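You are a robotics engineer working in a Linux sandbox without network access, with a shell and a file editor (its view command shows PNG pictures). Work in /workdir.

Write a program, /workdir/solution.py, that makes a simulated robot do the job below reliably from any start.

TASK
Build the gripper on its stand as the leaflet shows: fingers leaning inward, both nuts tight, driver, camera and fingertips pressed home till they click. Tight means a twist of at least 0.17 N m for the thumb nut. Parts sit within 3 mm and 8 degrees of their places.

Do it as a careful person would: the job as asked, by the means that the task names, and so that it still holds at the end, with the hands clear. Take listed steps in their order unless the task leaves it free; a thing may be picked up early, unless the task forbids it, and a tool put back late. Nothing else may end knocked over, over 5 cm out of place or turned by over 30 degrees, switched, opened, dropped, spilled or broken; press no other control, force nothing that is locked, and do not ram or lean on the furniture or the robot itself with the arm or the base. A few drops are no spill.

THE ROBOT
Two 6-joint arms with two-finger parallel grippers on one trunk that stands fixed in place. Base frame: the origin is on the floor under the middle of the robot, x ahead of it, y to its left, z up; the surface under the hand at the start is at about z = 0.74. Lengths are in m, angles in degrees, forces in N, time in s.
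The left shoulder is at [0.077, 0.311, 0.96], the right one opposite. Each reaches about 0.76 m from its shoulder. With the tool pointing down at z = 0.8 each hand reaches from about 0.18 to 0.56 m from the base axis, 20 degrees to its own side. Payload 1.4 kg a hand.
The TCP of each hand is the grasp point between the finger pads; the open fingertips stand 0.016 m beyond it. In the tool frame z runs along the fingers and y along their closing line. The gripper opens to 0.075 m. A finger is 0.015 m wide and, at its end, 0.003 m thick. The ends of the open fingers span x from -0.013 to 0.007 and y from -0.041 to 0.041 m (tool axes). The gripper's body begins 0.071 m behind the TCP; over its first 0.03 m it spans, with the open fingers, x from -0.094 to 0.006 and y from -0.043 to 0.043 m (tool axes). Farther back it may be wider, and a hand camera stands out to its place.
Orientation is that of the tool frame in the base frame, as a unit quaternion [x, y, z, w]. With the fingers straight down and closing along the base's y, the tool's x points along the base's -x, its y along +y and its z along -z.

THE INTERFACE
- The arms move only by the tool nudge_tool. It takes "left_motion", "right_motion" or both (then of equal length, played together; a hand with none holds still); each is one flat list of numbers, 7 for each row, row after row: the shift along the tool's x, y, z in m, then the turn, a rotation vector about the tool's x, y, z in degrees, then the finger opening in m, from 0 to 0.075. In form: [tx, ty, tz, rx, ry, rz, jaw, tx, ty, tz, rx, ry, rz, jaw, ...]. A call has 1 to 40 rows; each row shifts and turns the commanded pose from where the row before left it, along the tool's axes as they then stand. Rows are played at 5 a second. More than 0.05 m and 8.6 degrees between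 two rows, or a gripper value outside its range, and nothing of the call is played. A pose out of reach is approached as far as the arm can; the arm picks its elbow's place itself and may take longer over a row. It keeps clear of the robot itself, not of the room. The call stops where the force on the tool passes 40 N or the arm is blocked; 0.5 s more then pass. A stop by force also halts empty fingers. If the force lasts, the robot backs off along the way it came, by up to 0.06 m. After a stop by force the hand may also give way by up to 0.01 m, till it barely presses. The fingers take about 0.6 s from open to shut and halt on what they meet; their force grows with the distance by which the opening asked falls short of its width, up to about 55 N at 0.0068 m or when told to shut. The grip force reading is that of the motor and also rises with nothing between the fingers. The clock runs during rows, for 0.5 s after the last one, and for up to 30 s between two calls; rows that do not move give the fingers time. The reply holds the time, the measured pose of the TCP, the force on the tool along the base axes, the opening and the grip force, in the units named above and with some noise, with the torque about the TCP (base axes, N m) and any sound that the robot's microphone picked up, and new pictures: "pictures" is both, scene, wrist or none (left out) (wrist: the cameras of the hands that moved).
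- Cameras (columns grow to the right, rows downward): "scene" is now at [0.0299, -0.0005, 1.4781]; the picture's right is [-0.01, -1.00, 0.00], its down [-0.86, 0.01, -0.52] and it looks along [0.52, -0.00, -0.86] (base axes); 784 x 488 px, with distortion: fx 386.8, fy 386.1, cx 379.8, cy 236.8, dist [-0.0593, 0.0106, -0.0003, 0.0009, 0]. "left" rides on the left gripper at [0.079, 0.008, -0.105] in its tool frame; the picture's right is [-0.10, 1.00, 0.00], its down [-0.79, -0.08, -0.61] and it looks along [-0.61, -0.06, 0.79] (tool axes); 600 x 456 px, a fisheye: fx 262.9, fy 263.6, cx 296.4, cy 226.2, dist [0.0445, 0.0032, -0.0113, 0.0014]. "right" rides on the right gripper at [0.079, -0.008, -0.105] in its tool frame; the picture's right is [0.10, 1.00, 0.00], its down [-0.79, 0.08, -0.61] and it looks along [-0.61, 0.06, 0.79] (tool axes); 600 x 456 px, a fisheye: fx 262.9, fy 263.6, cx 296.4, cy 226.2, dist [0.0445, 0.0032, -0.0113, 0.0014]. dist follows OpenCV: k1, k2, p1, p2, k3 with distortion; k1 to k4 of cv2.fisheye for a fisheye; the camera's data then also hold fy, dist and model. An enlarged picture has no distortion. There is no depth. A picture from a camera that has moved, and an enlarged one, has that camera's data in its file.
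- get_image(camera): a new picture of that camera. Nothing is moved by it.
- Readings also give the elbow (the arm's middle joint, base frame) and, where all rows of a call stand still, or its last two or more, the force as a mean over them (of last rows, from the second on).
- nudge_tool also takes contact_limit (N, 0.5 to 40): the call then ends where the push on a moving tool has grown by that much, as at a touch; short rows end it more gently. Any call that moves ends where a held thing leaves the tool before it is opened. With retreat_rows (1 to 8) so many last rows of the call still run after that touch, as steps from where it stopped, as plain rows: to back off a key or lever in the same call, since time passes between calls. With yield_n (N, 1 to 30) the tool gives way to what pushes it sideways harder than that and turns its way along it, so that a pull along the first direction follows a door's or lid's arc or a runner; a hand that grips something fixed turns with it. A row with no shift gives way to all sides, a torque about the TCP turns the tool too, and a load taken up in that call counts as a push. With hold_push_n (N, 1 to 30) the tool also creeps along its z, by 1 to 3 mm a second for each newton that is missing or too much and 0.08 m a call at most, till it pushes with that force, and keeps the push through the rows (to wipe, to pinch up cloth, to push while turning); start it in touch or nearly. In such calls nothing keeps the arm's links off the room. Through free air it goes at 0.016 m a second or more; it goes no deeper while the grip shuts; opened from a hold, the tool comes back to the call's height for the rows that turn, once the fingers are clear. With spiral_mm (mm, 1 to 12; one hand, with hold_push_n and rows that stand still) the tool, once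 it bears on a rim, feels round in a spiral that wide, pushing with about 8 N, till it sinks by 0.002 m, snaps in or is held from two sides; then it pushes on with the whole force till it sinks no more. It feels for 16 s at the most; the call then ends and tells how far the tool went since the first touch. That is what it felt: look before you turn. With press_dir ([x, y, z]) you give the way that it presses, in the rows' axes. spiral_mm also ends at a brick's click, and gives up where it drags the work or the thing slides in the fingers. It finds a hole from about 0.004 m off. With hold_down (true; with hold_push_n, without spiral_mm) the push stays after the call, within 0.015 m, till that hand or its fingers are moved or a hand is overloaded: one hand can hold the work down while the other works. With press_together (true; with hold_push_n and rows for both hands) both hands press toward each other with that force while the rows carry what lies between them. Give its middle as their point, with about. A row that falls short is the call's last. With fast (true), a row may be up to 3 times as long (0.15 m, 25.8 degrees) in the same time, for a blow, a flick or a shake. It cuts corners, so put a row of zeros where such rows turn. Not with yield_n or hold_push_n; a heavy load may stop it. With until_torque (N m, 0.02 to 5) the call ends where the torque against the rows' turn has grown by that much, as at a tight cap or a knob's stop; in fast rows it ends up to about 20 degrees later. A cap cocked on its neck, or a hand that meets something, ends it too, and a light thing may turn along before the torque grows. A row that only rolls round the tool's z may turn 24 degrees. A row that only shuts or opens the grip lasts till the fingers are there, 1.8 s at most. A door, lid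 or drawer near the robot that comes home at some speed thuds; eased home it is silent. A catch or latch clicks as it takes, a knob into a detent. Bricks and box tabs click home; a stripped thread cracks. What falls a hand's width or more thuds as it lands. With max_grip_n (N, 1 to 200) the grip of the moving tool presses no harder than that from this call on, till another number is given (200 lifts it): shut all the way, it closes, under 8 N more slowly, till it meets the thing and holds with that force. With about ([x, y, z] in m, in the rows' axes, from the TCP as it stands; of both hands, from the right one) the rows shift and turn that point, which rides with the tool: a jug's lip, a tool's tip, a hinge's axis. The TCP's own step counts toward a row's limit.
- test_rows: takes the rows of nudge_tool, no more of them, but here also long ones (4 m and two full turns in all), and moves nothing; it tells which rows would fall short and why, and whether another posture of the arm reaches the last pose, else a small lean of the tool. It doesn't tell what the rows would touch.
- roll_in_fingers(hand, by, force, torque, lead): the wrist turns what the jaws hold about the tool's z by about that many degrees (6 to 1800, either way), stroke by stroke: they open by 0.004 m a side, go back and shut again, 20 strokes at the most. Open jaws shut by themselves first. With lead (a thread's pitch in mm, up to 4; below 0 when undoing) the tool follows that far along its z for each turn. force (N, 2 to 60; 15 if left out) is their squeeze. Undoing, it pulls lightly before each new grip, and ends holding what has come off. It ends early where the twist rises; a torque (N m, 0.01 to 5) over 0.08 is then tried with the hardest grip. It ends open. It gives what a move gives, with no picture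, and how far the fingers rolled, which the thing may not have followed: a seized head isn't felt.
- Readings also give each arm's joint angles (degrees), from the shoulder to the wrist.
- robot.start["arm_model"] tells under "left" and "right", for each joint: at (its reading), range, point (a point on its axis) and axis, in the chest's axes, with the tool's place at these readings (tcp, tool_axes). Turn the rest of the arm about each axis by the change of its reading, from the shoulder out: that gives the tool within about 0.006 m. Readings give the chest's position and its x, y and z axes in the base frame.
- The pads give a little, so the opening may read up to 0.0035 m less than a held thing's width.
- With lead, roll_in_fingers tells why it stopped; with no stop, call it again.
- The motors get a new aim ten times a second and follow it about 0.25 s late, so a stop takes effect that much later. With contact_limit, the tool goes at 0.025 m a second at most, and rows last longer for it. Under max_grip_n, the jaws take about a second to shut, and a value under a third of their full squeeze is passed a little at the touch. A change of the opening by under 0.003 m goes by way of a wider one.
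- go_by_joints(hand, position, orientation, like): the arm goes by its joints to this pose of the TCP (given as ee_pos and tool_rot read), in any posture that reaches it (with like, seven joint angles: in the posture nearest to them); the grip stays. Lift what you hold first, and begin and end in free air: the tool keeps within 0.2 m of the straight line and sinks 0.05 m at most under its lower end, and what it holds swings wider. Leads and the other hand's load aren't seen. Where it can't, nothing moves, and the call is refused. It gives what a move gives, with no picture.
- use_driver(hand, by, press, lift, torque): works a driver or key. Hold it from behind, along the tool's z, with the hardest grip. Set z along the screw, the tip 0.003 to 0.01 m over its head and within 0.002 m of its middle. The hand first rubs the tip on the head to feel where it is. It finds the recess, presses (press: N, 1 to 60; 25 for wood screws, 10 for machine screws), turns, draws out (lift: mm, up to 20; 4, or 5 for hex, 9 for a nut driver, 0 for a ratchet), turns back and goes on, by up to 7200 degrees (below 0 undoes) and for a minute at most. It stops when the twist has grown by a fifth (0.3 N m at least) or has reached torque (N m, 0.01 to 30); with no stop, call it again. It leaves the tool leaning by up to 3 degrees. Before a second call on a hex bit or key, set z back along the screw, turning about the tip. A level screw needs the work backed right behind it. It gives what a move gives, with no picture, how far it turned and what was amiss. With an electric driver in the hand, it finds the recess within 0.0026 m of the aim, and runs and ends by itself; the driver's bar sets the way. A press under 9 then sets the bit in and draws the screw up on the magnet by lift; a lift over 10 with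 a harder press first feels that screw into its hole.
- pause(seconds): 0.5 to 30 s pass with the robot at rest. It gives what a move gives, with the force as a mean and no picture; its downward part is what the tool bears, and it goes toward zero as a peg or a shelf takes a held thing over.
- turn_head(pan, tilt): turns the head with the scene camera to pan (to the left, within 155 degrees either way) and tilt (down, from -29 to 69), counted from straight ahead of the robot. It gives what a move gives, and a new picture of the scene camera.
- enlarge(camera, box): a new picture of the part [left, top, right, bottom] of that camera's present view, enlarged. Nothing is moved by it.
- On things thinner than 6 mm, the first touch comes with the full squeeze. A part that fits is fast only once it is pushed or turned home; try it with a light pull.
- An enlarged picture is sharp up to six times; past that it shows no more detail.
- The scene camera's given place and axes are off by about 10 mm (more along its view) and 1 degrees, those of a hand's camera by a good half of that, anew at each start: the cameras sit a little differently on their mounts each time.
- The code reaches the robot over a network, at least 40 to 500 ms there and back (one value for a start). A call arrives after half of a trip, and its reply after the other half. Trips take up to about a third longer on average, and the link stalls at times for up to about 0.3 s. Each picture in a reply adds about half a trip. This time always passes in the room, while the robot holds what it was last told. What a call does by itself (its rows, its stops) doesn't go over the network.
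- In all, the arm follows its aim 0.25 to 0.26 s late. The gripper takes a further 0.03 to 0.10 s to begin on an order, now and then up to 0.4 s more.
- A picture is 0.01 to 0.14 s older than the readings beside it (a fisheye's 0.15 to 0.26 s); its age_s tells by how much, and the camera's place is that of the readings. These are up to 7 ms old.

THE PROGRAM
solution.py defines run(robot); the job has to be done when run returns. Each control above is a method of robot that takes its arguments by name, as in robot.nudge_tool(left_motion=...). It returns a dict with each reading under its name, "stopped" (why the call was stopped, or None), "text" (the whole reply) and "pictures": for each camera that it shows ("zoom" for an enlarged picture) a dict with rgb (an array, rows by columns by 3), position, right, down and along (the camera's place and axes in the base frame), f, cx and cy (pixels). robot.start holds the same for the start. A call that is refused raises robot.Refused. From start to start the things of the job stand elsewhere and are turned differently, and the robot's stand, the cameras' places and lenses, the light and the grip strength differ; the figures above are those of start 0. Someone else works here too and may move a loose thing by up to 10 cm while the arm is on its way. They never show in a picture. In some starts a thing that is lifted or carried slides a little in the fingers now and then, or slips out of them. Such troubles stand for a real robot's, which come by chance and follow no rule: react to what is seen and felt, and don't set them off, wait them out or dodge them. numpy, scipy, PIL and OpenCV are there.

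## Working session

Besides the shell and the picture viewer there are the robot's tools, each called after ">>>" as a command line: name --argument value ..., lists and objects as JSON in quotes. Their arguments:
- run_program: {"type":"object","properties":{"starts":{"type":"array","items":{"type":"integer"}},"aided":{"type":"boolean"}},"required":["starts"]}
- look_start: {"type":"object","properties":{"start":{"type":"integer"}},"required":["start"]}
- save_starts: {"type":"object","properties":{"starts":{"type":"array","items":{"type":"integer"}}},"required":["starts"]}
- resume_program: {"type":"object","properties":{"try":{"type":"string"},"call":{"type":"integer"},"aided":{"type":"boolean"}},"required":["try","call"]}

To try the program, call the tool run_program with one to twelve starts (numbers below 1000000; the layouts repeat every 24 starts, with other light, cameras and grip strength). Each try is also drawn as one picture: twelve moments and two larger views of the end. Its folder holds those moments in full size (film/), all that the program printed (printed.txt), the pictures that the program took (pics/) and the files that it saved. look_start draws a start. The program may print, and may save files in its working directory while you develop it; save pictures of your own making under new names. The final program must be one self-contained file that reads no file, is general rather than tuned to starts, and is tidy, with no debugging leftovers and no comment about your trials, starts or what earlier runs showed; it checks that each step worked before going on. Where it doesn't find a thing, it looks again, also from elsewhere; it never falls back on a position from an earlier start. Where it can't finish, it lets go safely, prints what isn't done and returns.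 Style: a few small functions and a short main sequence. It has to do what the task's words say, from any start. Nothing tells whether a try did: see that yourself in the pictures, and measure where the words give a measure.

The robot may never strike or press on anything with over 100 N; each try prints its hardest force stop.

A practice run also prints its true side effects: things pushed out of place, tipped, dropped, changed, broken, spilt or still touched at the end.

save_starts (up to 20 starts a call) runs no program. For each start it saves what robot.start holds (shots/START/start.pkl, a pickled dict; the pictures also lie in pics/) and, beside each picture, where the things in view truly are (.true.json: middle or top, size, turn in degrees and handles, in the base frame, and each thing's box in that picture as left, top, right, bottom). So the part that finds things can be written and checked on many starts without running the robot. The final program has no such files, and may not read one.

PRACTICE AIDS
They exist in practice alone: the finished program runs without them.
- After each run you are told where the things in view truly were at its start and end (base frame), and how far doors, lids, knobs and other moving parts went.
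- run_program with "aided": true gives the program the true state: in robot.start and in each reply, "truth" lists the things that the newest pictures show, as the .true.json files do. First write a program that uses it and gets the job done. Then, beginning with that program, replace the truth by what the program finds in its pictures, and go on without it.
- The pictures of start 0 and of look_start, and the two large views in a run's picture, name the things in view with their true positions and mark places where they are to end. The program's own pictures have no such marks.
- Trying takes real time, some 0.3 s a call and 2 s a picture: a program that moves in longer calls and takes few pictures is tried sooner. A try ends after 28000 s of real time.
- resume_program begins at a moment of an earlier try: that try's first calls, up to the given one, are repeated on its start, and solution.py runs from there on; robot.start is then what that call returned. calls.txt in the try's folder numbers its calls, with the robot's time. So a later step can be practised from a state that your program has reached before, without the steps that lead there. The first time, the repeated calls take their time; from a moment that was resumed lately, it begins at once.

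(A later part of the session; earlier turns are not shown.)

```bash
cd /workdir && wc -l src/*.py && cat src/z_main.py
```

```text
  127 src/a_geo.py
  127 src/b_body.py
   88 src/c_models.py
  218 src/d_view.py
  107 src/e_find.py
  207 src/f_arm.py
  183 src/g_plan.py
  300 src/h_bench.py
  350 src/i_work.py
   62 src/y_dev.py
  120 src/z_main.py
 1889 total


# ---------------------------------------------------------------- the job

# Each part, the step whose part bears it (else the stand), its place on that (mm and degrees), and the heights (mm)
# at which it meets the rim and at which it has to be pressed or turned to go on.
STEPS = [("driver", None, (-37, 0, 25.6, 0), 9.3, 4.2), ("motor", None, (0, 0, 25.6, 0), 12.4, 0),
         ("channel", None, (0, 0, 70.1, 0), 35.8, 0), ("pinion", 1, (0, 0, 49.6, 0), 14.4, 0),
         ("slider", None, (35.1, 0, 75.2, 0), 10.5, 0), ("slider", None, (-35.1, 0, 75.2, 180), 10.5, 0),
         ("cover", None, (0, 0, 85.7, 0), 20.2, 0),
         ("nut", None, (66, 0, 93.6, 0), 12.3, 6.4), ("nut", None, (-66, 0, 93.6, 0), 12.3, 6.4),
         ("finger", 4, (0, 0, 21, 0), 14, 0), ("finger", 5, (0, 0, 21, 0), 14, 0),
         ("fingertip", 9, (-12, 0, 54.2, 0), 13.3, 4.2), ("fingertip", 10, (-12, 0, 54.2, 0), 13.3, 4.2),
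         ("camera", None, (0, -46, 44, 0), 8.9, 4.2)]


def seat_of(step, stand, built):
    kind, on, (x, y, z, yaw), entry, rest = step
    return Seat(kind, built[on] if on else stand, flat(x * MM, y * MM, z * MM, yaw), entry * MM, rest * MM)


def back_off(bench, seat):
    """Brings the hands clear after a trouble, leaving a held part on the mat."""
    for arm in bench.arms:
        if not arm.held and arm.width < 3 * MM:
            arm.wait(0, 0.02)
        if arm.tool[2, 3] < TABLE_Z + 0.2:
            arm.play(arm.shift(EZ * 0.045, 0.005))
        if arm.held:
            set_down(bench, arm, seat)
        bench.park(arm)


def persist(bench, seat, action, *arguments):
    """Does an action until it succeeds, beginning anew after each trouble."""
    for attempt in range(8):
        try:
            if attempt:
                back_off(bench, seat)
            return action(bench, *arguments, seat)
        except (Trouble, bench.robot.Refused) as trouble:
            print("trouble:", trouble)
            note("TROUBLE", trouble)  #DEV
    raise Trouble(f"the {seat.kind} gave too much trouble")


def make_room(bench, planned, seat):
    """Moves the parts for a seat that the planned ones would put out of reach."""
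    for thing in bench.loose(seat.kind):
        now = Move(source_site(bench, thing))
        if Move(source_site(bench, thing, planned)).cost > now.cost + RELAY_COST:
            pick(bench, thing, now)
            set_down(bench, now.arm, seat)


def fetch(bench, seat):
    """Takes a part to its seat, or, where one grasp will not do, to a better place on the mat."""
    thing, move = choose(bench, seat)
    pick(bench, thing, move)
    onward = Move(seat.site(*held_grasp(move.arm), bench.things))
    if onward.cost < Move(seat.site(bench.arms, GRASPS[seat.kind], bench.things)).cost + RELAY_COST + 1:
        move.arm.hold = move.arm.hold @ inv(onward.frame) @ seat.frame
        put(bench, move.arm, seat)
    else:
        set_down(bench, move.arm, seat)


def fit(bench, seat):
    """Works on until a part is seen in its seat and, if it is to click, has clicked; gives the part."""
    bench.survey()
    if seat.kind in bench.missing():
        look_in_seat(bench, seat)
    if not bench.loose(seat.kind):
        bench.look_round([seat.kind])
    for _ in range(5):
        thing = min(bench.loose(seat.kind), key=lambda thing: norm((thing.frame - seat.frame)[:3, 3]), default=None)
        if not thing or not (seat.holds(thing.frame) or seat.clicks and bench.clicked):
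            fetch(bench, seat)
        elif seat.clicks and not bench.clicked:
            move = move_in_place(bench, thing)
            grip(bench, thing, move)
            move.arm.play(move.arm.glide(seat.tool(move.arm, 5 * MM)))
            leave(bench, move.arm, seat)
        else:
            if not seat.movable and seat.kind != "motor":
                thing.frame = shifted(seat.frame, EZ * seat.rest * (not seat.clicks))
            thing.loose = False
            return thing
    raise Trouble(f"the {seat.kind} does not stay in its seat")


def build(bench, built):
    bench.get_bearings()
    note("missing", bench.missing())  #DEV
    dev_save("s", bench, built)  #DEV
    planned = []
    for step in STEPS:
        seat = seat_of(step, bench.stand, planned)
        persist(bench, seat, make_room, planned)
        planned.append(Thing(seat.kind, seat.frame))
    for step in STEPS:
        dev_save(len(built), bench, built)  #DEV
        seat = seat_of(step, bench.stand, built)
        bench.sounds.clear()
        thing = persist(bench, seat, fit)
        for _ in range(2 * (seat.kind == "nut")):
            persist(bench, seat, screw_down, thing)
        built.append(thing)


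def run(robot):
    robot = Spy(robot)  #DEV
    bench, built = Bench(robot), []
    try:
        build(bench, built)
        for arm in bench.arms:
            bench.park(arm)
    except Exception:
        note(traceback.format_exc())
    dev_end()  #DEV
```

```bash
cd /workdir && cat src/i_work.py
```

```text
# ---------------------------------------------------------------- taking parts and leaving them on the mat

RELAY_COST = 7.0
SKEWS = np.array([0, 8, -8, 16, -16, 24, -24, 32, -32])


class Seat:
    """Where a part belongs. It meets the rim at the height entry, and slides in freely down to the height rest."""

    def __init__(self, kind, base, relative, entry=0.0, rest=0.0):
        self.kind, self.base, self.relative, self.entry, self.rest = kind, base, relative, entry, rest
        self.clicks, self.movable = kind in ("driver", "fingertip", "camera"), kind in ("slider", "finger", "fingertip")

    @property
    def frame(self):
        return self.base.frame @ self.relative

    def tool(self, arm, height):
        return shifted(self.frame, self.frame[:3, 2] * height) @ inv(arm.hold)

    def height(self, frame):
        """How high a part in this pose is above the seat, at its highest corner."""
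        corners = BODY[self.kind].corners
        return (apply(inv(self.frame) @ frame, corners) - corners)[:, 2].max()

    def aside(self, frame):
        off = twist(inv(self.frame) @ frame)
        turn = off[3:] * (0.4, 0.4, 0.8 * bool(PERIOD[self.kind]))
        return np.hypot(norm(off[:2]), norm(turn) * BODY[self.kind].radius)

    def holds(self, frame):
        """Whether a part in this pose is as far in as it slides by itself."""
        return self.height(frame) < self.rest + 2.2 * MM and self.aside(frame) < (8 if self.movable else 2.5) * MM

    def site(self, arms, grasps, things):
        frames = [self.frame @ flat(0, 0, 0, yaw) for yaw in range(0, 360, PERIOD[self.kind] or 15)]
        return Site(arms, grasps, frames, things, 0.006, self.entry + 0.03)


def source_site(bench, thing, planned=()):
    """The ways to take a part. On the mat the jaws may meet it askew, and turn it square as they shut."""
    skews = SKEWS if PERIOD[thing.kind] > 90 and thing.frame[2, 3] < TABLE_Z + 0.005 else SKEWS[:1]
    site = Site(bench.arms, GRASPS[thing.kind], [thing.frame @ flat(0, 0, 0, skew) for skew in skews],
                bench.besides(thing) + list(planned), 0.016 + 0.5 * MM * abs(skews), 0.045, 0.6)
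    site.cost += np.outer([0.2 + 300 * norm(grasp.point[:2]) ** 2 for grasp in site.grasps], abs(skews))
    return site


def choose(bench, seat):
    """The part to take next for a seat, and how: straight to the seat if that is easy enough."""
    options = []
    for thing in bench.loose(seat.kind):
        source, target = source_site(bench, thing), seat.site(bench.arms, GRASPS[seat.kind], bench.besides(thing))
        direct, first = Move(source, target), Move(source)
        urge = 100 * (norm((thing.frame - seat.frame)[:3, 3]) < 0.05)
        options += [(direct.cost - urge, thing, direct), (first.cost + Move(target).cost + RELAY_COST - urge, thing, first)]
    cost, thing, move = min(options, key=lambda option: option[0], default=(np.inf, None, None))
    if np.isinf(cost):
        raise Trouble(f"no {seat.kind} is in sight and within reach")
    return thing, move


def off_grasp(arm, tool):
    """The shift and turn from the tool to a pose, at the pads and in the tool's axes."""
    return twist(pose(-PAD) @ inv(arm.tool) @ tool @ pose(PAD))


def reach_for(bench, arm, thing, approach):
    """Brings the open jaws round a part, to a pose in the part's frame."""
    above = (apply(thing.frame, thing.body.corners) - apply(thing.frame @ approach, PAD))[:, 2].max() + 0.012
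    tool, view = bench.travel(arm, shifted(thing.frame @ approach, EZ * (above + 0.006)))
    seen = bench.refit(arm, view, thing) > 0.55
    seen = seen or bench.locate(arm, view, [thing]) and bench.refit(arm, view, thing) > 0.55
    note_off("pick 0", arm.tool @ inv(approach), thing.frame, arm)  #DEV
    for attempt in range(6):
        if not seen:
            bench.forget(thing)
            raise Trouble(f"the {thing.kind} is not where it was")
        arm.correct(tool, max(1 - 0.2 * attempt, 0.6))
        tool = thing.frame @ approach
        if arm.solve(tool)[1] < 2 or clearance(arm, tool, arm.jaw, bench.besides(thing)) < 0:
            break
        view = bench.look(arm, arm.lower(tool, RUN_IN if attempt else max(above, RUN_IN)))
        seen = bench.refit(arm, view, thing) > 0.45
        note_off("pick 1", arm.tool @ inv(approach), thing.frame, arm)  #DEV
        if seen and norm(off_grasp(arm, thing.frame @ approach)[:3] * (1, 0.7, 1)) < (2 + 0.4 * attempt) * MM:
            return
    raise Trouble(f"the hand does not get round the {thing.kind}")


def grip(bench, thing, move):
    """Shuts the jaws on a part and finds how it sits in them."""
    arm, grasp = move.arm, move.grasp
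    note("=====", thing.kind, True, arm.hand, round(tilt_of(-grasp.tool)), grasp.point * 1000, grasp.width * 1000, move.cost, "skew", yaw_of(inv(thing.frame) @ move.frame))  #DEV
    approach = inv(thing.frame) @ move.frame @ grasp.tool
    arm.wait(0, move.opening)
    reach_for(bench, arm, thing, approach)
    arm.play(arm.wait(1, 0.0), "wrist", max_grip_n=200)
    squared = nudged(arm.tool, off_grasp(arm, thing.frame @ approach) * (1, 0, 1, 0, 1, 0), PAD) @ inv(grasp.tool)
    thing.frame = slid(thing.frame, (*(squared - thing.frame)[:2, 3], 0, rotvec(squared @ inv(thing.frame))[2]))
    view = View(arm.reply["pictures"][arm.hand])
    bench.locate(arm, view, [other for other in bench.landmarks(arm) if other is not thing])
    bench.refit(arm, view, thing)
    note("  hold", off_grasp(arm, thing.frame @ grasp.tool) * np.r_[[1000] * 3, [1 / DEG] * 3], (arm.width - grasp.width) * 1000)  #DEV
    if abs(arm.width - grasp.width + MM) > 3 * MM:
        arm.play(arm.wait(1, move.opening))
        raise Trouble(f"the grip missed the {thing.kind}")
    arm.hold = nudged(np.eye(4), off_grasp(arm, thing.frame @ grasp.tool) * (1, 1, 1, 0, 1, 0), PAD) @ inv(grasp.tool)
    arm.held, arm.hold_quality = thing, 1.0
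    bench.things.remove(thing)


def pick(bench, thing, move):
    grip(bench, thing, move)
    move.arm.play(move.arm.shift(EZ * 0.045, 0.012))


def release(bench, arm, frame):
    """Lets go of the held part, which should be in this pose, and looks closely at it."""
    thing, arm.held = arm.held, None
    spare = next(spare for spare in (0.014, 0.01, 0.007, 0.005)
                 if spare < 0.006 or clearance(arm, arm.tool, arm.width + spare, bench.things) > 2 * MM)
    thing.frame = frame
    bench.things.append(thing)
    top = apply(frame, thing.body.corners)[:, 2].max()
    arm.play(arm.wait(1, arm.width + spare) + arm.shift(EZ * (top - arm.tool[2, 3] + 0.032), 0.006) + arm.wait(2))
    return check_seat(bench, arm, thing)


def check_seat(bench, arm, thing):
    """Finds the pose of a part just below the hand; false if it is not there."""
    for lift in (MM, 5 * MM):
        view = bench.close_look(arm, apply(thing.frame, thing.body.corners), max(0.012, 0.06 - thing.body.radius) + 2 * lift,
                                [other for other in bench.landmarks(arm) if other is not thing])
        quality = bench.find_seat(arm, view, thing, lift)
        note_all(bench, arm, view)  #DEV
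        if quality > SURE:
            break
    return quality > 0.5


def held_grasp(arm):
    return [arm], [Grasp(inv(arm.hold), arm.width + MM)]


def free_poses(bench, kind):
    """Poses for a part on the mat, in front of the stand or beside it, with room all round."""
    taken = ~bench.mat * np.uint8(1)
    for thing in bench.things:
        cv2.fillConvexPoly(taken, cv2.convexHull(cells_of(apply(thing.frame, thing.body.corners))[:, ::-1]), 1)
    free, body, back = cv2.distanceTransform(1 - taken, cv2.DIST_L2, 5) * CELL, BODY[kind], inv(bench.stand.frame)
    frames = [flat(*spot, yaw) @ pose(-body.middle * (1, 1, 0)) for spot in GROUND[::16, ::16][free[::16, ::16] > 0.035]
              if spot[0] > 0.23 and apply(back, spot)[1] < 0.03 and norm(apply(back, spot)) < 0.5
              for yaw in range(0, 360, 30 if PERIOD[kind] else 60)]
    return [frame for frame in frames if free[tuple(cells_of(apply(frame, body.probes)).T)].min() > 0.022]


def set_down(bench, arm, seat):
    """Leaves the held part on a free spot of the mat, from which it is easy to bring to its seat."""
    frames = free_poses(bench, seat.kind)
    if not frames:
        raise Trouble("there is no room on the mat")
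    frame = best_stop(Site(*held_grasp(arm), frames, bench.things, 0.016, 0.045, 0.6),
                      Site(bench.arms, GRASPS[seat.kind], frames, bench.things, 0.016, 0.045, 0.6),
                      seat.site(bench.arms, GRASPS[seat.kind], bench.things))
    note("! down", seat.kind, (frame[:2, 3] * 1000).round())  #DEV
    stop = Seat(seat.kind, bench.stand, inv(bench.stand.frame) @ frame)
    arm.correct(bench.travel(arm, stop.tool(arm, 0.014))[0])
    bench.inspect(arm, stop)
    for _ in range(3):
        bench.look(arm, arm.lower(stop.tool(arm, -MM)))
        if stop.height(arm.load) < 2.5 * MM:
            break
        arm.correct(stop.tool(arm, -MM), 0.8)
    release(bench, arm, flat(*arm.load[:2, 3], TABLE_Z, yaw_of(arm.load)))


# ---------------------------------------------------------------- putting parts in their seats

def hover(bench, arm, seat):
    """Brings the held part just above the rim of its seat."""
    for attempt in range(6):
        aim = seat.tool(arm, seat.entry + 3 * MM)
        arm.play(arm.lower(aim) + arm.wait(1))
        bench.inspect(arm, seat)
        arm.correct(aim, 0.85 if attempt == 0 else 0.55)
        note_off("put 1", arm.load, seat.frame, arm)  #DEV
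        if seat.aside(arm.load) < (0.9 + 0.1 * attempt) * MM:
            return
    if seat.aside(arm.load) > 5 * MM:
        raise Trouble(f"the {seat.kind} does not come over its seat")


def sink(bench, arm, seat):
    """Lowers the held part into its seat step by step, shaking it where it catches; false if it stays caught."""
    aim, enough = seat.entry - 3.5 * MM, seat.entry - 3 * MM if seat.clicks else seat.rest + 1.5 * MM
    for _ in range(12):
        arm.play(arm.glide(seat.tool(arm, aim)) + arm.wait(1))
        wanted = max(aim + 2.5 * MM, enough)
        if seat.height(arm.load) > wanted or aim > seat.entry - 4 * MM or aim < enough:
            bench.inspect(arm, seat)
        note_off("put 2", arm.load, seat.frame, arm)  #DEV
        for size in (2 * MM, 3 * MM):
            if seat.height(arm.load) > wanted:
                aim = seat.height(arm.load) - 3.5 * MM
                wanted = max(aim + 2.2 * MM, enough)
                arm.play(arm.glide(seat.tool(arm, aim)) + arm.wiggle(size) + arm.wait(1))
                bench.inspect(arm, seat)
                note_off("put 3", arm.load, seat.frame, arm)  #DEV
        height = seat.height(arm.load)
        if height > wanted or height < enough:
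            break
        aim = max(height - (10 * MM if height < seat.entry - 2 * MM else 5 * MM), seat.rest - 1.5 * MM)
    return seat.height(arm.load) < enough


def press(bench, arm, seat):
    """Presses the held part home, harder and harder until it clicks, then eases off without pulling."""
    for force in (7, 14, 21, 28, 34):
        arm.play(arm.glide(seat.tool(arm, 0.0), force) + (arm.wiggle(MM) if force > 25 else []) + arm.wait(1))
        note_off("put 4", arm.load, seat.frame, arm)  #DEV
        if bench.clicked:
            break
        arm.centre(seat.tool(arm, 0.0), (0.6, 0.6, 0))
    if force > 10:
        arm.play(arm.glide(seat.tool(arm, 0.0), 10))


def leave(bench, arm, seat):
    """Lets go of the part in its seat, pressing it home first if it is one that clicks."""
    if seat.clicks:
        press(bench, arm, seat)
    thing, level = arm.held, shifted(seat.frame, EZ * seat.rest * (not bench.clicked))
    found = release(bench, arm, shifted(level, (arm.load - level)[:3, 3] * (0.7, 0.7, 0) * seat.movable))
    note_off("SEAT", thing.frame, seat.frame, arm)  #DEV
    if not found and not bench.clicked:
        bench.forget(thing)
        raise Trouble(f"the {thing.kind} is not to be seen in its seat")


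def put(bench, arm, seat):
    """Puts the held part in its seat."""
    aim, _ = bench.travel(arm, seat.tool(arm, seat.entry + 0.012))
    bench.inspect(arm, seat)
    note_off("put 0", arm.load, seat.frame, arm)  #DEV
    arm.correct(aim)
    for _ in range(4):
        tool = seat.tool(arm, 0.0)
        if arm.solve(tool)[1] < 1 or clearance(arm, tool, arm.width + 0.005, bench.things) < 0:
            raise Trouble(f"the {seat.kind} cannot reach its seat as it is held")
        hover(bench, arm, seat)
        if sink(bench, arm, seat):
            return leave(bench, arm, seat)
        arm.play(arm.glide(seat.tool(arm, seat.entry + 3 * MM)))
    raise Trouble(f"the {seat.kind} does not go into its seat")


def move_in_place(bench, thing):
    """The best way to take hold of a part on the stand."""
    move = Move(Site(bench.arms, GRASPS[thing.kind], [thing.frame], bench.besides(thing), 0.012, 0.045))
    if np.isinf(move.cost):
        raise Trouble(f"no hand gets at the {thing.kind}")
    return move


def look_in_seat(bench, seat):
    """Looks whether a missing part is in its seat already."""
    thing = Thing(seat.kind, shifted(seat.frame, EZ * seat.rest))
    move = move_in_place(bench, thing)
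    move.arm.wait(0, min(move.opening + 0.02, OPEN))
    bench.things.append(thing)
    bench.travel(move.arm, shifted(thing.frame @ move.grasp.tool, EZ * 0.04))
    if not check_seat(bench, move.arm, thing):
        bench.forget(thing)


# ---------------------------------------------------------------- turning the nuts

LEAD, NUT_OPENING, TIGHT = 1.0 * MM, 0.036, 0.42


def nut_arc(bench, nut, seat):
    """The arm and the longest clockwise run of grasps round a nut that are in reach and clear of the other parts."""
    best = (0.0, None, None)
    for arm in bench.arms:
        for pitch in (10, 18, 25, 32, 39):
            grasps = np.array([grasp_at((0, 0, 12), yaw, pitch, 0, 0).tool for yaw in range(720, 0, -8)])
            joints, room = arm.solve(seat.frame @ grasps)
            room = np.minimum(room, arm.solve(shifted(seat.frame, EZ * 0.02) @ grasps)[1] + 1)
            free = np.tile([spare > 6 and clearance(arm, tool, NUT_OPENING, bench.besides(nut)) > 4 * MM
                            for tool, spare in zip(seat.frame @ grasps[:45], room)], 2)
            first = 0
            for last in range(90):
                if not free[last] or not free[last - 1] or abs(joints[last] - joints[last - 1]).max() > 30 * DEG:
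                    first = last + (not free[last])
                if last > first:
                    worth = (last - first) * (1 - pitch / 60) * min(room[first:last + 1].mean() / 12, 1)
                    best = max(best, (worth, arm, grasps[first:last + 1]), key=lambda item: item[0])
    if best[0] < 1:
        raise Trouble("no hand can turn the nut")
    return best[1:]


def stroke(arm, tools, torque=None):
    """Turns a nut through these poses of the tool, and goes back with open jaws.

    Without a torque the grip is light, and slips once the nut is down. With one, true tells that the nut withstood it."""
    def rows(poses, count=1):
        joints = arm.solve(poses)[0] + arm.lag
        return arm.through([way for a, b in zip(joints, joints[1:]) for way in np.linspace(a, b, count + 1)[1:]])

    if torque:
        arm.play(arm.wait(1, 0.0), max_grip_n=200)
        if abs(arm.width - 23 * MM) > 2 * MM:
            raise Trouble("the grip missed the nut")
        tight = arm.play(rows(tools, 3) + arm.wait(1), until_torque=torque)
        note("TIGHT", tight, off_grasp(arm, tools[-1])[:3] * 1000, np.array(arm.reply[arm.hand + "_wrist_torque"]), yaw_of(arm.tool @ inv(tools[0])))  #DEV
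        arm.play(arm.wait(1, NUT_OPENING))
        if tight:
            return True
    else:
        arm.play(arm.wait(1, 0.0) + rows(tools) + arm.wait(1) + arm.wait(1, NUT_OPENING), max_grip_n=12)
    arm.centre(tools[-1], 0.25)
    arm.play(rows(tools[::-1]))
    arm.centre(tools[0], 0.25)
    return False


def screw_down(bench, nut, seat):
    """Runs a nut down, then turns it with the hardest grip until it withstands the twist, or slips even in that."""
    arm, grasps = nut_arc(bench, nut, seat)
    drop, forced = LEAD * (len(grasps) - 1) / 45, 0.0
    arm.wait(0, NUT_OPENING)
    arm.centre(bench.travel(arm, shifted(nut.frame @ grasps[0], EZ * RUN_IN))[0], 1.0)
    arm.play(arm.lower(nut.frame @ grasps[0]))
    for _ in range(12 + int(seat.rest / drop / 2)):
        if not check_seat(bench, arm, nut):
            raise Trouble("the nut is not to be seen on its stud")
        height = (nut.frame - seat.frame)[2, 3]
        nut.frame = shifted(seat.frame, EZ * max(height, 0))
        note("NUT", height * 1000, off_grasp(arm, nut.frame @ grasps[0])[:3] * 1000, arm.hand, tilt_of(-grasps[0]), len(grasps), true_yaw(nut))  #DEV
        if height > 0.3 * MM + drop:
            for _ in range(min(int((height - 0.15 * MM) / drop), 6)):
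                nut.frame = shifted(nut.frame, -EZ * drop)
                stroke(arm, nut.frame @ grasps)
        elif stroke(arm, nut.frame @ grasps, TIGHT) or (forced := forced + drop) > 1.5 * LEAD:
            return arm.play(arm.shift(EZ * 0.03, 0.006))
    raise Trouble("the nut does not come tight")
```

```bash
cd /workdir && cat src/h_bench.py src/g_plan.py
```

```text
# ---------------------------------------------------------------- what the robot knows of the bench

KIT = {"channel": 1, "cover": 1, "slider": 2, "camera": 1, "fingertip": 2, "nut": 2, "pinion": 1,
       "finger": 2, "motor": 1, "driver": 1}
# Postures of the left arm from which its camera overlooks the mat; in the first it is out of the way.
LOOKOUTS = [(78, 0, 8, 75, 0, 0), (45, 0, 8, 60, 0, 0), (5, 0, 8, 60, 0, 0), (-35, 0, 8, 60, 0, 0),
            (-25, 32, -35, 60, 0, 0), (0, 32, -35, 60, 0, 0), (30, 32, -35, 60, 0, 0)]
SURE = 0.6

# How far off a part may be: on the mat, in a firm grip, after sliding in the grip, in its seat, and moved there.
ON_MAT = np.r_[3 * MM, 3 * MM, 0.01 * MM, 4 * DEG]
FIRM_HOLD = np.r_[0.3 * MM, 0.2 * MM, 0.3 * MM, 0.2 * DEG, 0.3 * DEG, 0.2 * DEG]
SLID_HOLD = np.r_[3 * MM, 0.6 * MM, 3 * MM, 0.8 * DEG, 10 * DEG, 0.8 * DEG]
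PLAY_IN_SEAT = np.r_[0.6 * MM, 0.3 * MM, 0.05 * MM, 0.5 * DEG, 0.5 * DEG, 0.5 * DEG]
MOVED_IN_SEAT = np.r_[3 * MM, 0.6 * MM, 0.1 * MM, 1.5 * DEG, 1.5 * DEG, 1.5 * DEG]


class Bench:
    def __init__(self, robot):
        self.robot, self.sounds = robot, []
        self.arms = [Arm(robot, hand, self.sounds) for hand in HANDS]
        self.lenses = {name: View(picture) for name, picture in robot.start["pictures"].items()}
        self.things, self.stand, self.head_error, self.leaflet_quality = [], None, np.eye(4), 0.5
        self.mat = np.zeros(GROUND.shape[:2], bool)

    def missing(self):
        known = [thing.kind for thing in self.things] + [arm.held.kind for arm in self.arms if arm.held]
        return [kind for kind in KIT if known.count(kind) < KIT[kind]]

    def besides(self, thing):
        return [other for other in self.things if other is not thing]

    def loose(self, kind):
        return [thing for thing in self.things if thing.loose and thing.kind == kind]

    def forget(self, thing):
        if thing.loose:
            self.things.remove(thing)

    @property
    def clicked(self):
        """Whether the last catch that was heard took hold."""
        return self.sounds[-1:] == ["snap"]

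    def zoom(self, name, camera, points, margin):
        """An enlarged picture of these points, with a margin (m) round them."""
        lens, points = self.lenses[name], apply(inv(camera), np.atleast_2d(points))
        pixels, size = lens.project(points), np.array([lens.width, lens.height])
        shape = size / lens.width if name == "scene" else np.ones(2)
        wide = (np.ptp(pixels, axis=0) + 2 * margin * lens.focal / norm(points.mean(0))) / shape
        span = shape * np.clip(wide.max(), lens.width / (6 if name == "scene" else 3.3), (size / shape).min() - 2)
        corner = np.clip((pixels.min(0) + pixels.max(0) - span) / 2, 0, size - span)
        reply = self.robot.enlarge(camera=name, box=[int(value) for value in (*corner, *(corner + span))])
        return View(reply["pictures"]["zoom"])

    def find_stand(self, view):
        """Finds the stand, and by it the true height and tilt of the head's camera."""
        for spot in TopView(view, view.told).spots("stand", [])[:5]:
            quality, frame = recognise(view, view.told, "stand", spot, [])
            if quality > 0.4:
                near = self.zoom("scene", view.told, apply(frame, BODY["stand"].corners), 0.015)
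                fit = Fit([near], lambda x: [[(BODY["stand"], inv(view.told) @ nudged(frame, x), True)]],
                          [0.02] * 3 + [2 * DEG] * 3, 18, 12)
                note("stand", quality, fit.quality)  #DEV
                if fit.quality > SURE:
                    camera = level(view.told, nudged(frame, fit.x))
                    frame = camera @ inv(view.told) @ nudged(frame, fit.x)
                    self.stand = Thing("stand", flat(*frame[:2, 3], TABLE_Z, yaw_of(frame)))
                    self.things, self.head_error = [self.stand], inv(view.told) @ camera
                    return

    def find_leaflet(self, view, camera):
        """Finds the leaflet, which stands behind the stand and must not be touched."""
        yaws = [yaw_of(self.stand.frame) + turn for turn in range(-9, 10, 3)]
        for x in np.arange(-0.24, 0.25, 0.06):
            quality, frame = recognise(view, camera, "leaflet", apply(self.stand.frame, (x, 0.27, 0.1)), [], yaws=yaws)
            if quality > self.leaflet_quality:
                self.things = [thing for thing in self.things if thing.kind != "leaflet"] + [Thing("leaflet", frame)]
                self.leaflet_quality = quality
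        note("leaflet", self.leaflet_quality, [t.middle * 1000 for t in self.things if t.kind == "leaflet"])  #DEV

    def search(self, name, view, camera, hiding=()):
        """Looks for the missing parts in one picture, and forgets parts whose places it shows bare."""
        top = TopView(view, camera)
        self.mat |= top.mat
        for thing in [thing for thing in self.things if thing.loose]:
            place = (sample(view.cover(scene_of([thing], camera)), top.pixels) > 0) & top.inside
            if place.sum() > 30 and (np.linalg.norm(top.colour[place], axis=1) < 0.16).mean() > 0.75:
                note("gone", thing.kind)  #DEV
                self.things.remove(thing)
        for kind in self.missing():
            for spot in top.spots(kind, scene_of(self.things, camera) + list(hiding))[:KIT[kind] + 2]:
                if kind in self.missing() and all(norm((t.middle - spot)[:2]) > 0.012 for t in self.things):
                    near = self.zoom(name, camera, spot, 1.2 * BODY[kind].radius + 0.02)
                    quality, frame = recognise(near, camera, kind, spot, scene_of(self.things, camera) + list(hiding))
                    note("search", name, kind, spot * 1000, quality)  #DEV
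                    if quality > SURE:
                        self.things.append(Thing(kind, frame))

    def survey(self, pan=0):
        """Looks over the bench with the head."""
        view = View(self.robot.turn_head(pan=pan, tilt=60)["pictures"]["scene"])
        if self.stand is None:
            self.find_stand(view)
        else:
            fit = Fit([view], lambda x: [scene_of(self.things, view.told @ nudged(self.head_error, x))],
                      [0.01] * 3 + [0.7 * DEG] * 3, 5, 12)
            self.head_error = nudged(self.head_error, fit.x * (fit.quality > 0.5))
        if self.stand is not None:
            if self.leaflet_quality < 0.8:
                self.find_leaflet(view, view.told @ self.head_error)
            self.search("scene", view, view.told @ self.head_error)

    def find_mount(self, arm, view):
        """Finds how the hand's camera sits, from the outlines of the fingers."""
        def layout(x):
            return [hand_scene(inv(nudged(MOUNT[arm.hand], x)), arm.width, True)]

        scene = layout(np.zeros(6))[0]
        shifts = np.mgrid[-11:12, -11:12, -20:21:2].reshape(3, -1).T * MM
        scores = Trace(view, scene).scores(scene, shifts)
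        fit = best_of(Fit([view], layout, [0.004, 0.004, 0.007] + [0.2 * DEG] * 3, 4, start=(*shifts[k], 0, 0, 0))
                      for k in np.argsort(-scores)[:3])
        note("mount", arm.hand, fit.x[:3] * 1000, fit.x[3:] / DEG, fit.quality)  #DEV
        if fit.quality > arm.mount_quality:
            arm.mount, arm.mount_quality = nudged(MOUNT[arm.hand], fit.x), fit.quality

    def landmarks(self, arm):
        things = [thing for thing in self.things if thing.kind != "leaflet"]
        things.sort(key=lambda thing: thing.loose * norm(thing.middle - arm.tool[:3, 3] + 0.05 * EZ))
        return things[:sum(not thing.loose for thing in things) + 8]

    def locate(self, arm, view, things=None):
        """Finds where the hand truly is from a picture of its camera; false if the picture does not tell."""
        camera, root, own, things = arm.camera, arm.camera_doubt(), arm.own_scene(), things or self.landmarks(arm)
        blur = view.focal[0] * (norm(root[3:5]) + norm(root[:2]) / 0.25) / 1.5

        def layout(x):
            return [scene_of(things, nudged(camera, root @ x)) + own]

        best = Fit([view], layout, np.ones(6), np.clip(blur, 5, 12), np.clip(2.5 * blur, 8, 50))
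        for start in np.random.default_rng(0).normal(size=(14, 6)) * np.linspace(1, 3, 14)[:, None]:
            if best.quality < SURE:
                best = best_of([best, Fit([view], layout, np.full(6, 2.0), 12, 40, start)])
        note_fix(arm, view, layout, best, root, camera)  #DEV
        if best.quality > 0.47:
            arm.learn(nudged(camera, root @ best.x), root @ best.spread @ root.T)
        return best.quality > 0.47

    def look(self, arm, rows):
        """Plays the rows, takes a picture with the hand's camera and finds the hand's place by it."""
        arm.play(rows + arm.wait(1), "wrist")
        view = View(arm.reply["pictures"][arm.hand])
        if arm.mount_quality < 0.8 and not arm.held:
            self.find_mount(arm, view)
        self.locate(arm, view)
        return view

    def hiding(self, arm, things):
        """All but these things, as they stand in the way of the hand's camera."""
        return scene_of([thing for thing in self.things if thing not in things], arm.camera, False) + arm.own_scene()

    def refit(self, arm, view, thing):
        """Corrects the place of a thing on the mat from the hand's picture; gives how well it fits."""
        back, hiding = inv(arm.camera), self.hiding(arm, [thing])
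        fit = best_of(fit_part(view, thing.body, lambda x: back @ slid(thing.frame, x), hiding, ON_MAT, sweep)
                      for sweep in (0, 8))
        note("refit", thing.kind, fit.x[:3] * 1000, fit.x[3] / DEG, fit.x[4] * 100, fit.quality)  #DEV
        if fit.quality > 0.5:
            thing.frame = slid(thing.frame, fit.x)
        return fit.quality

    def find_hold(self, arm, view):
        """Finds how the held part sits between the fingers; the search is wider if it seems to have slid."""
        back, hiding = inv(arm.mount), self.hiding(arm, [])[:-1]

        def fitted(doubt, sweep=0, tilt=0):
            return fit_part(view, arm.held.body, lambda x: nudged(back, x, PAD) @ arm.hold, hiding, doubt, sweep,
                            (0, 0, 0, 0, tilt * DEG, 0))

        best = fitted(FIRM_HOLD)
        note("  held firm", best.quality, best.x[:3] * 1000, best.x[3:6] / DEG, best.x[6] * 100)  #DEV
        if best.quality < min(0.85, arm.hold_quality - 0.04):
            best = best_of([best, fitted(FIRM_HOLD, 3)])
            for tilt in (0, 2.5, -2.5, 6, -6, 11, -11, 19, -19):
                if best.quality < 0.8:
                    fit = fitted(SLID_HOLD, 9, tilt)
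                    best = fit if fit.quality > best.quality + 0.05 else best
            note("  held wide", best.quality, best.x[:3] * 1000, best.x[3:6] / DEG, best.x[6] * 100)  #DEV
        arm.hold_quality = best.quality if best.quality > 0.5 else 1.0
        if best.quality > 0.45:
            arm.hold = nudged(np.eye(4), best.x, PAD) @ arm.hold

    def close_look(self, arm, points, margin, things):
        """An enlarged picture from the hand, whose place is corrected by these things in it."""
        camera, root, view = arm.camera, arm.camera_doubt(), self.zoom(arm.hand, arm.camera, points, margin)
        hiding, scale = self.hiding(arm, things), view.focal[0] * MM / 0.16

        def layout(x):
            return [scene_of(things, nudged(camera, root @ x)) + hiding]

        fit = best_of(Fit([view], layout, np.ones(6), reach * scale, sweep * scale) for reach, sweep in ((1.5, 0), (1, 4)))
        note_fix(arm, view, layout, fit, root, camera)  #DEV
        if fit.quality > 0.45:
            arm.learn(nudged(camera, root @ fit.x), root @ fit.spread @ root.T)
        return view

    def find_seat(self, arm, view, thing, lift=0.0):
        """Corrects the pose of a part on the stand, whose height is unsure by lift; gives how well it fits."""
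        back, hiding = inv(arm.camera), self.hiding(arm, [thing])

        def fitted(doubt, sweep=0, tilt=0):
            return fit_part(view, thing.body, lambda x: back @ nudged(thing.frame, x), hiding,
                            doubt + np.eye(6)[2] * lift, sweep, (0, 0, 0, 0, tilt * DEG, 0))

        best = best_of([fitted(PLAY_IN_SEAT), fitted(PLAY_IN_SEAT, 5)])
        for tilt in (0, -2.5, 2.5, -5, 5):
            if best.quality < 0.75:
                fit = fitted(MOVED_IN_SEAT, 8 + 2 * lift / MM, tilt)
                best = fit if fit.quality > best.quality + 0.05 else best
        note("  seat", thing.kind, best.quality, best.x[:3] * 1000, best.x[3:6] / DEG, best.x[6] * 100)  #DEV
        if best.quality > 0.5:
            thing.frame = nudged(thing.frame, best.x)
        return best.quality

    def inspect(self, arm, seat):
        """A close look at the held part, at its seat and at the part that is to bear it."""
        body, bearer = arm.held.body, None if seat.base is self.stand else seat.base
        points = np.vstack([apply(frame, body.corners) for frame in (seat.frame, arm.tool @ arm.hold)])
        view = self.close_look(arm, points, max(0.012, 0.06 - body.radius),
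                               [thing for thing in self.landmarks(arm) if thing is not bearer])
        self.find_hold(arm, view)
        if bearer and seat.height(arm.load) > seat.entry - 2 * MM:
            self.find_seat(arm, view, bearer)
        note_all(self, arm, view)  #DEV

    def get_bearings(self):
        """Finds the stand, the parts and the hands' true places."""
        for arm in self.arms:
            self.find_mount(arm, self.lenses[arm.hand])
            self.park(arm)
        for pan in (0, 30, -30, 0):
            if self.stand is None:
                self.survey(pan)
        if self.stand is None:
            raise Trouble("the stand is not in sight")
        offsets = []
        for arm in self.arms:
            parked = arm.reply
            arm.take(self.robot.start)
            if self.locate(arm, self.lenses[arm.hand]):
                offsets.append((arm.tool - arm.reading)[:3, 3] * (1, 1, 0))
            arm.take(parked)
        for arm in self.arms:
            arm.base = np.mean(offsets or [arm.base], 0)
        if self.missing():
            self.look_round()

    def look_round(self, kinds=KIT):
        """Looks for missing parts of these kinds: with the head, then with each hand from several places."""
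        def lacking():
            return set(kinds) & set(self.missing())

        for arm in self.arms:
            self.park(arm)
        for pan in (0, 35, -35):
            if lacking():
                self.survey(pan)
        for arm in sorted(self.arms, key=lambda arm: norm(ARM_BASE[arm.hand] - self.stand.middle)):
            for posture in LOOKOUTS:
                if lacking():
                    self.park(arm, posture)
                    self.search(arm.hand, self.look(arm, arm.wait(1)), arm.camera, arm.own_scene())
            self.park(arm)

    def way_rows(self, arm, joints):
        arm.anchor()
        return arm.through(find_way(arm, joints, self.things)[1:])

    def park(self, arm, posture=LOOKOUTS[0]):
        joints = np.radians(posture) * np.r_[np.sign(ARM_BASE[arm.hand][1]), [1] * 5]
        if abs(arm.joints - joints).max() > 4 * DEG and gap_at(arm, joints, self.things) > 0.02:
            arm.play(self.way_rows(arm, joints))

    def travel(self, arm, tool):
        """Brings the hand to the first roomy pose above this one, with the other arm out of its way, and looks."""
        for other in self.arms:
            if other is not arm:
                self.park(other)
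        joints = arm.solve(tool)[0]
        if arm.blur(joints) > 6 * MM:
            self.look(arm, self.way_rows(arm, raised(arm, joints, max(tool[2, 3] + 0.05, TABLE_Z + 0.17), -0.02)))
        tools = np.array([shifted(tool, EZ * up) for up in np.arange(0, 0.07, 0.01)])
        gaps = [min(gap_at(arm, joints, self.things), 0.012) if room > 2 else -1 for joints, room in zip(*arm.solve(tools))]
        tool = tools[np.argmax(gaps - 0.02 * tools[:, 2, 3])]
        arm.lag = np.zeros(6)
        rows = self.way_rows(arm, arm.solve(shifted(tool, EZ * RUN_IN))[0])
        return tool, self.look(arm, rows + arm.lower(tool))


# ---------------------------------------------------------------- choosing grasps and ways

PAD = np.array([0, 0, 8 * MM])
ROOMY = 0.03
ROUND = range(0, 360, 15)
ACROSS_X, ACROSS_Y = (90, 270), (0, 180)

# Where the pads may take each part: point (mm), ways to face, width (mm), and a cost for the poorer ones.
GRIPS = {
    "driver": [((0, y, z), ACROSS_X, 16, (y / 9) ** 2 + (z - 20) / 5) for y in (0, 10, -10, 17, -17) for z in (20, 26)]
              + [((x, 0, z), ACROSS_Y, 40, abs(x) + (z - 20) / 5) for x in (0, 5, -5) for z in (20, 26)],
    "motor": [((0, 0, z), ROUND, 32, (z - 28) / 8) for z in (28, 36)],
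    "channel": [((x, 0, 10), ACROSS_Y, 55.7, (x / 20) ** 2) for x in (0, 18, -18, 36, -36, 60, -60)],
    "pinion": [((0, 0, 18.5), range(0, 360, 12), 13.1, 0)],
    "slider": [((0, 0, 23), ACROSS_X, 12, 0), ((0, 0, 23), ACROSS_Y, 16, 0.5)],
    "cover": [((x, 0, 8), ACROSS_Y, 56, (x / 20) ** 2) for x in (0, 18, -18, 36, -36, 60, -60)],
    "nut": [((0, 0, 10.5), ROUND, 23.7, 0)],
    "finger": [((-2, 0, 32), ACROSS_Y, 21.2, 0), ((-6, 0, 42), ACROSS_Y, 20.6, 0.5), ((-12, 0, 63.5), ACROSS_X, 8, 1.5)],
    "fingertip": [((0, y, z), ACROSS_X, 15, (abs(y) + z - 14) / 2) for y in (0, 6, -6) for z in (14, 20)]
                 + [((0, 0, z), ACROSS_Y, 21, (z - 14) / 2) for z in (14, 20)],
    "camera": [((0, y, z), ACROSS_X, 44, abs(y) / 2 + (z - 20) / 2) for y in (0, 7, -7) for z in (20, 24)]
              + [((x, 0, z), ACROSS_Y, 22, (x / 9) ** 2 + (z - 20) / 2) for x in (0, 10, -10, 18, -18) for z in (20, 24)],
}


class Grasp:
    """A pose of the tool in a part's frame."""

    def __init__(self, tool, width, cost=0.0):
        self.tool, self.width, self.cost, self.point = tool, width, cost, apply(tool, PAD)


def grasp_at(point, yaw, pitch, width, cost):
    tool = flat(*np.multiply(point, MM), yaw) @ pose(matrix=rot(EY * (180 - pitch) * DEG)) @ pose(-PAD)
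    return Grasp(tool, width * MM, cost)


GRASPS = {kind: [grasp_at(point, yaw, pitch, width, cost) for point, yaws, width, cost in grips for yaw in yaws
                 for pitch in (-20, -10, 0, 10, *range(18, 63, 4))] for kind, grips in GRIPS.items()}


def clearance(arm, tool, opening, things, joints=None, load=None):
    """The least gap between the arm and the things, the robot's own platform and, but for the fingers, the table."""
    movers = [(body, frame, 0.0 if body in JAWS else 0.004) for body, frame, _ in hand_scene(tool, opening)]
    movers += [(LENS, tool, 0.002)] + ([(load[0], tool @ load[1], 0.0)] if load else [])
    elbow, wrist, hub = (frame[:3, 3] for frame in links(arm.hand, arm.solve(tool)[0] if joints is None else joints)[2:5])
    bones = np.vstack([np.linspace(elbow, wrist, 7), hub])
    gap = min([ROOMY] + [apply(frame, body.corners)[:, 2].min() - TABLE_Z for body, frame, spare in movers if spare])
    for other, there, shy in [(t.body, t.frame, 0.0) for t in things] + [(PLATFORM, pose(arm.base), 0.012)]:
        back, middle = inv(there), apply(there, other.middle)
        gap = other.gap(apply(back, bones), gap + 0.05) - 0.05
        for body, frame, spare in movers:
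            if norm(apply(frame, body.middle) - middle) < body.radius + other.radius + gap:
                gap = other.gap(apply(back @ frame, body.probes), gap + spare + shy)
                gap = body.gap(apply(inv(frame) @ there, other.probes), gap) - spare - shy
    return gap


def strain(arm, tools, rise):
    """A cost for working at these poses and that far above them: infinite out of reach."""
    above = tools.copy()
    above[..., 2, 3] += rise
    room = np.minimum(arm.solve(tools)[1], arm.solve(above)[1] + 1)
    lean = np.degrees(np.arccos(np.clip(-0.985 * tools[..., 2, 2] - 0.174 * tools[..., 2, 0], -1, 1)))
    return np.where(room > 3, (lean / 25) ** 2 + (np.maximum(12 - room, 0) / 4) ** 2, np.inf)


class Site:
    """The poses in which a part may lie at one end of a move, with the cost of each arm and grasp there."""

    def __init__(self, arms, grasps, frames, things, spare, rise, weight=1.0):
        self.arms, self.grasps, self.frames, self.things = arms, grasps, np.array(frames), things
        self.spare, self.rise, self.checked = np.broadcast_to(spare, len(frames)), rise, set()
        self.tools = self.frames[None] @ np.array([grasp.tool for grasp in grasps])[:, None]
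        self.cost = weight * (np.array([strain(arm, self.tools, rise) for arm in arms])
                              + np.array([grasp.cost for grasp in grasps])[:, None] / 2)

    def check(self, arm, grasp, frame):
        """Adds the cost of a tight spot to one choice; false if that had not been done yet."""
        if (arm, grasp, frame) in self.checked:
            return True
        self.checked.add((arm, grasp, frame))
        gap, opening = ROOMY, min(self.grasps[grasp].width + self.spare[frame], OPEN)
        for rise in (0, self.rise / 2, self.rise):
            if gap > MM:
                tool = shifted(self.tools[grasp, frame], EZ * rise)
                gap = min(gap, clearance(self.arms[arm], tool, opening, self.things))
        self.cost[arm, grasp, frame] += (max(6 * MM - gap, 0) / (2.5 * MM)) ** 2 if gap > MM else np.inf
        return False


def cheapest(costs):
    return tuple(map(int, np.unravel_index(costs.argmin(), costs.shape)))


class Move:
    """The arm and grasp that best suit all the sites, and the pose at the first. With none, the cost is infinite."""

    def __init__(self, *sites):
        while True:
            total = sum(site.cost.min(2) for site in sites)
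            arm, grasp = cheapest(total)
            frames = [int(site.cost[arm, grasp].argmin()) for site in sites]
            if np.isinf(total.min()) or all(site.check(arm, grasp, frame) for site, frame in zip(sites, frames)):
                break
        first, self.cost = sites[0], total.min()
        self.arm, self.grasp, self.frame = first.arms[arm], first.grasps[grasp], first.frames[frames[0]]
        self.opening = self.grasp.width + first.spare[frames[0]]


def best_stop(held, anew, target):
    """The pose on the mat in which to leave a held part so that a new grasp can bring it to the target."""
    while True:
        onward = anew.cost + target.cost.min(2, keepdims=True)
        total = held.cost[0, 0] + np.minimum(onward.min((0, 1)), 50)
        stop = int(total.argmin())
        choice = cheapest(onward[..., stop])
        if np.isinf(total[stop]):
            raise Trouble("there is no room on the mat")
        if all([held.check(0, 0, stop), anew.check(*choice, stop), target.check(*choice, *cheapest(target.cost[choice]))]):
            return held.frames[stop]


def raised(arm, joints, height, outward=0.0):
    """Joint readings with the tool at least that high, drawn in as far as that takes."""
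    tool = arm.truly(joints)
    away = unit((tool[:3, 3] - ARM_BASE[arm.hand]) * (1, 1, 0))
    tools = np.array([shifted(tool, EZ * max(height - tool[2, 3], 0) + away * (outward - back))
                      for back in np.arange(0, 0.25, 0.005)])
    found, room = arm.solve(tools)
    return within_limits(found[np.minimum(room, min(5, arm.solve(tool)[1] - 0.5)).argmax()])


def spaced(arm, corners):
    """Joint readings along straight legs between the corners, one row apart: slower at the corners and far out."""
    way, shares = [corners[0]], np.linspace(0, 1, 13)
    for a, b in zip(corners, corners[1:]):
        tools = [links(arm.hand, a + share * (b - a))[-1] for share in shares]
        stretch = np.diff([6 / np.sin(arm.bend(a + share * (b - a)) / 2) for share in shares])
        steps = np.maximum([max(d / 0.036, angle / 7) for d, angle in map(apart, tools, tools[1:])], abs(stretch))
        length = np.r_[0, np.cumsum(steps)]
        if length[-1] > 0.02:
            marks = np.cumsum([0.4] + [1] * int(length[-1] + 0.3) + [0.4])
            way += [a + share * (b - a) for share in np.interp(marks * length[-1] / marks[-1], length, shares)]
    return way


def gap_at(arm, joints, things):
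    """The least gap that the arm and its load leave at these joint readings."""
    tool, load = arm.truly(joints), arm.held and (arm.held.body, arm.hold)
    lowest = apply(tool @ load[1], load[0].corners)[:, 2].min() if load else apply(tool, 2 * PAD)[2]
    return min(clearance(arm, tool, max(arm.width, arm.jaw), things, joints, load), lowest - TABLE_Z)


def find_way(arm, end, things):
    """Joint readings that lead from the present command to those of end, clear of everything."""
    start = solve_joints(arm.hand, arm.command)[0]
    ends = [(arm.truly(joints), gap_at(arm, joints, things)) for joints in (start, end)]

    def spare(joints):
        """By how much the gap exceeds what is wanted; near the ends less is wanted."""
        tool = arm.truly(joints)
        wanted = [gap - 0.4 * abs(gap) - 2 * MM + 0.4 * norm((tool - there)[:2, 3]) + 0.7 * MM * apart(tool, there)[1]
                  for there, gap in ends]
        return gap_at(arm, joints, things) - min(ROOMY - MM, *wanted)

    best = (-np.inf, None)
    for outward in (0, 0.07, -0.08):
        for height in TABLE_Z + np.array([0, 0.1, 0.13, 0.16, 0.19, 0.22, 0.26, 0.3]):
            way = spaced(arm, [start, raised(arm, start, height, outward), raised(arm, end, height, outward), end])
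            least = 0.0
            for joints in way[1:]:
                if least > best[0]:
                    least = min(least, spare(joints))
            if least >= 0:
                return way
            best = max(best, (least, way), key=lambda item: item[0])
    note("tight way", best[0] * 1000)  #DEV
    if best[0] < -0.02:
        raise Trouble("there is no clear way for the arm")
    return best[1]
```

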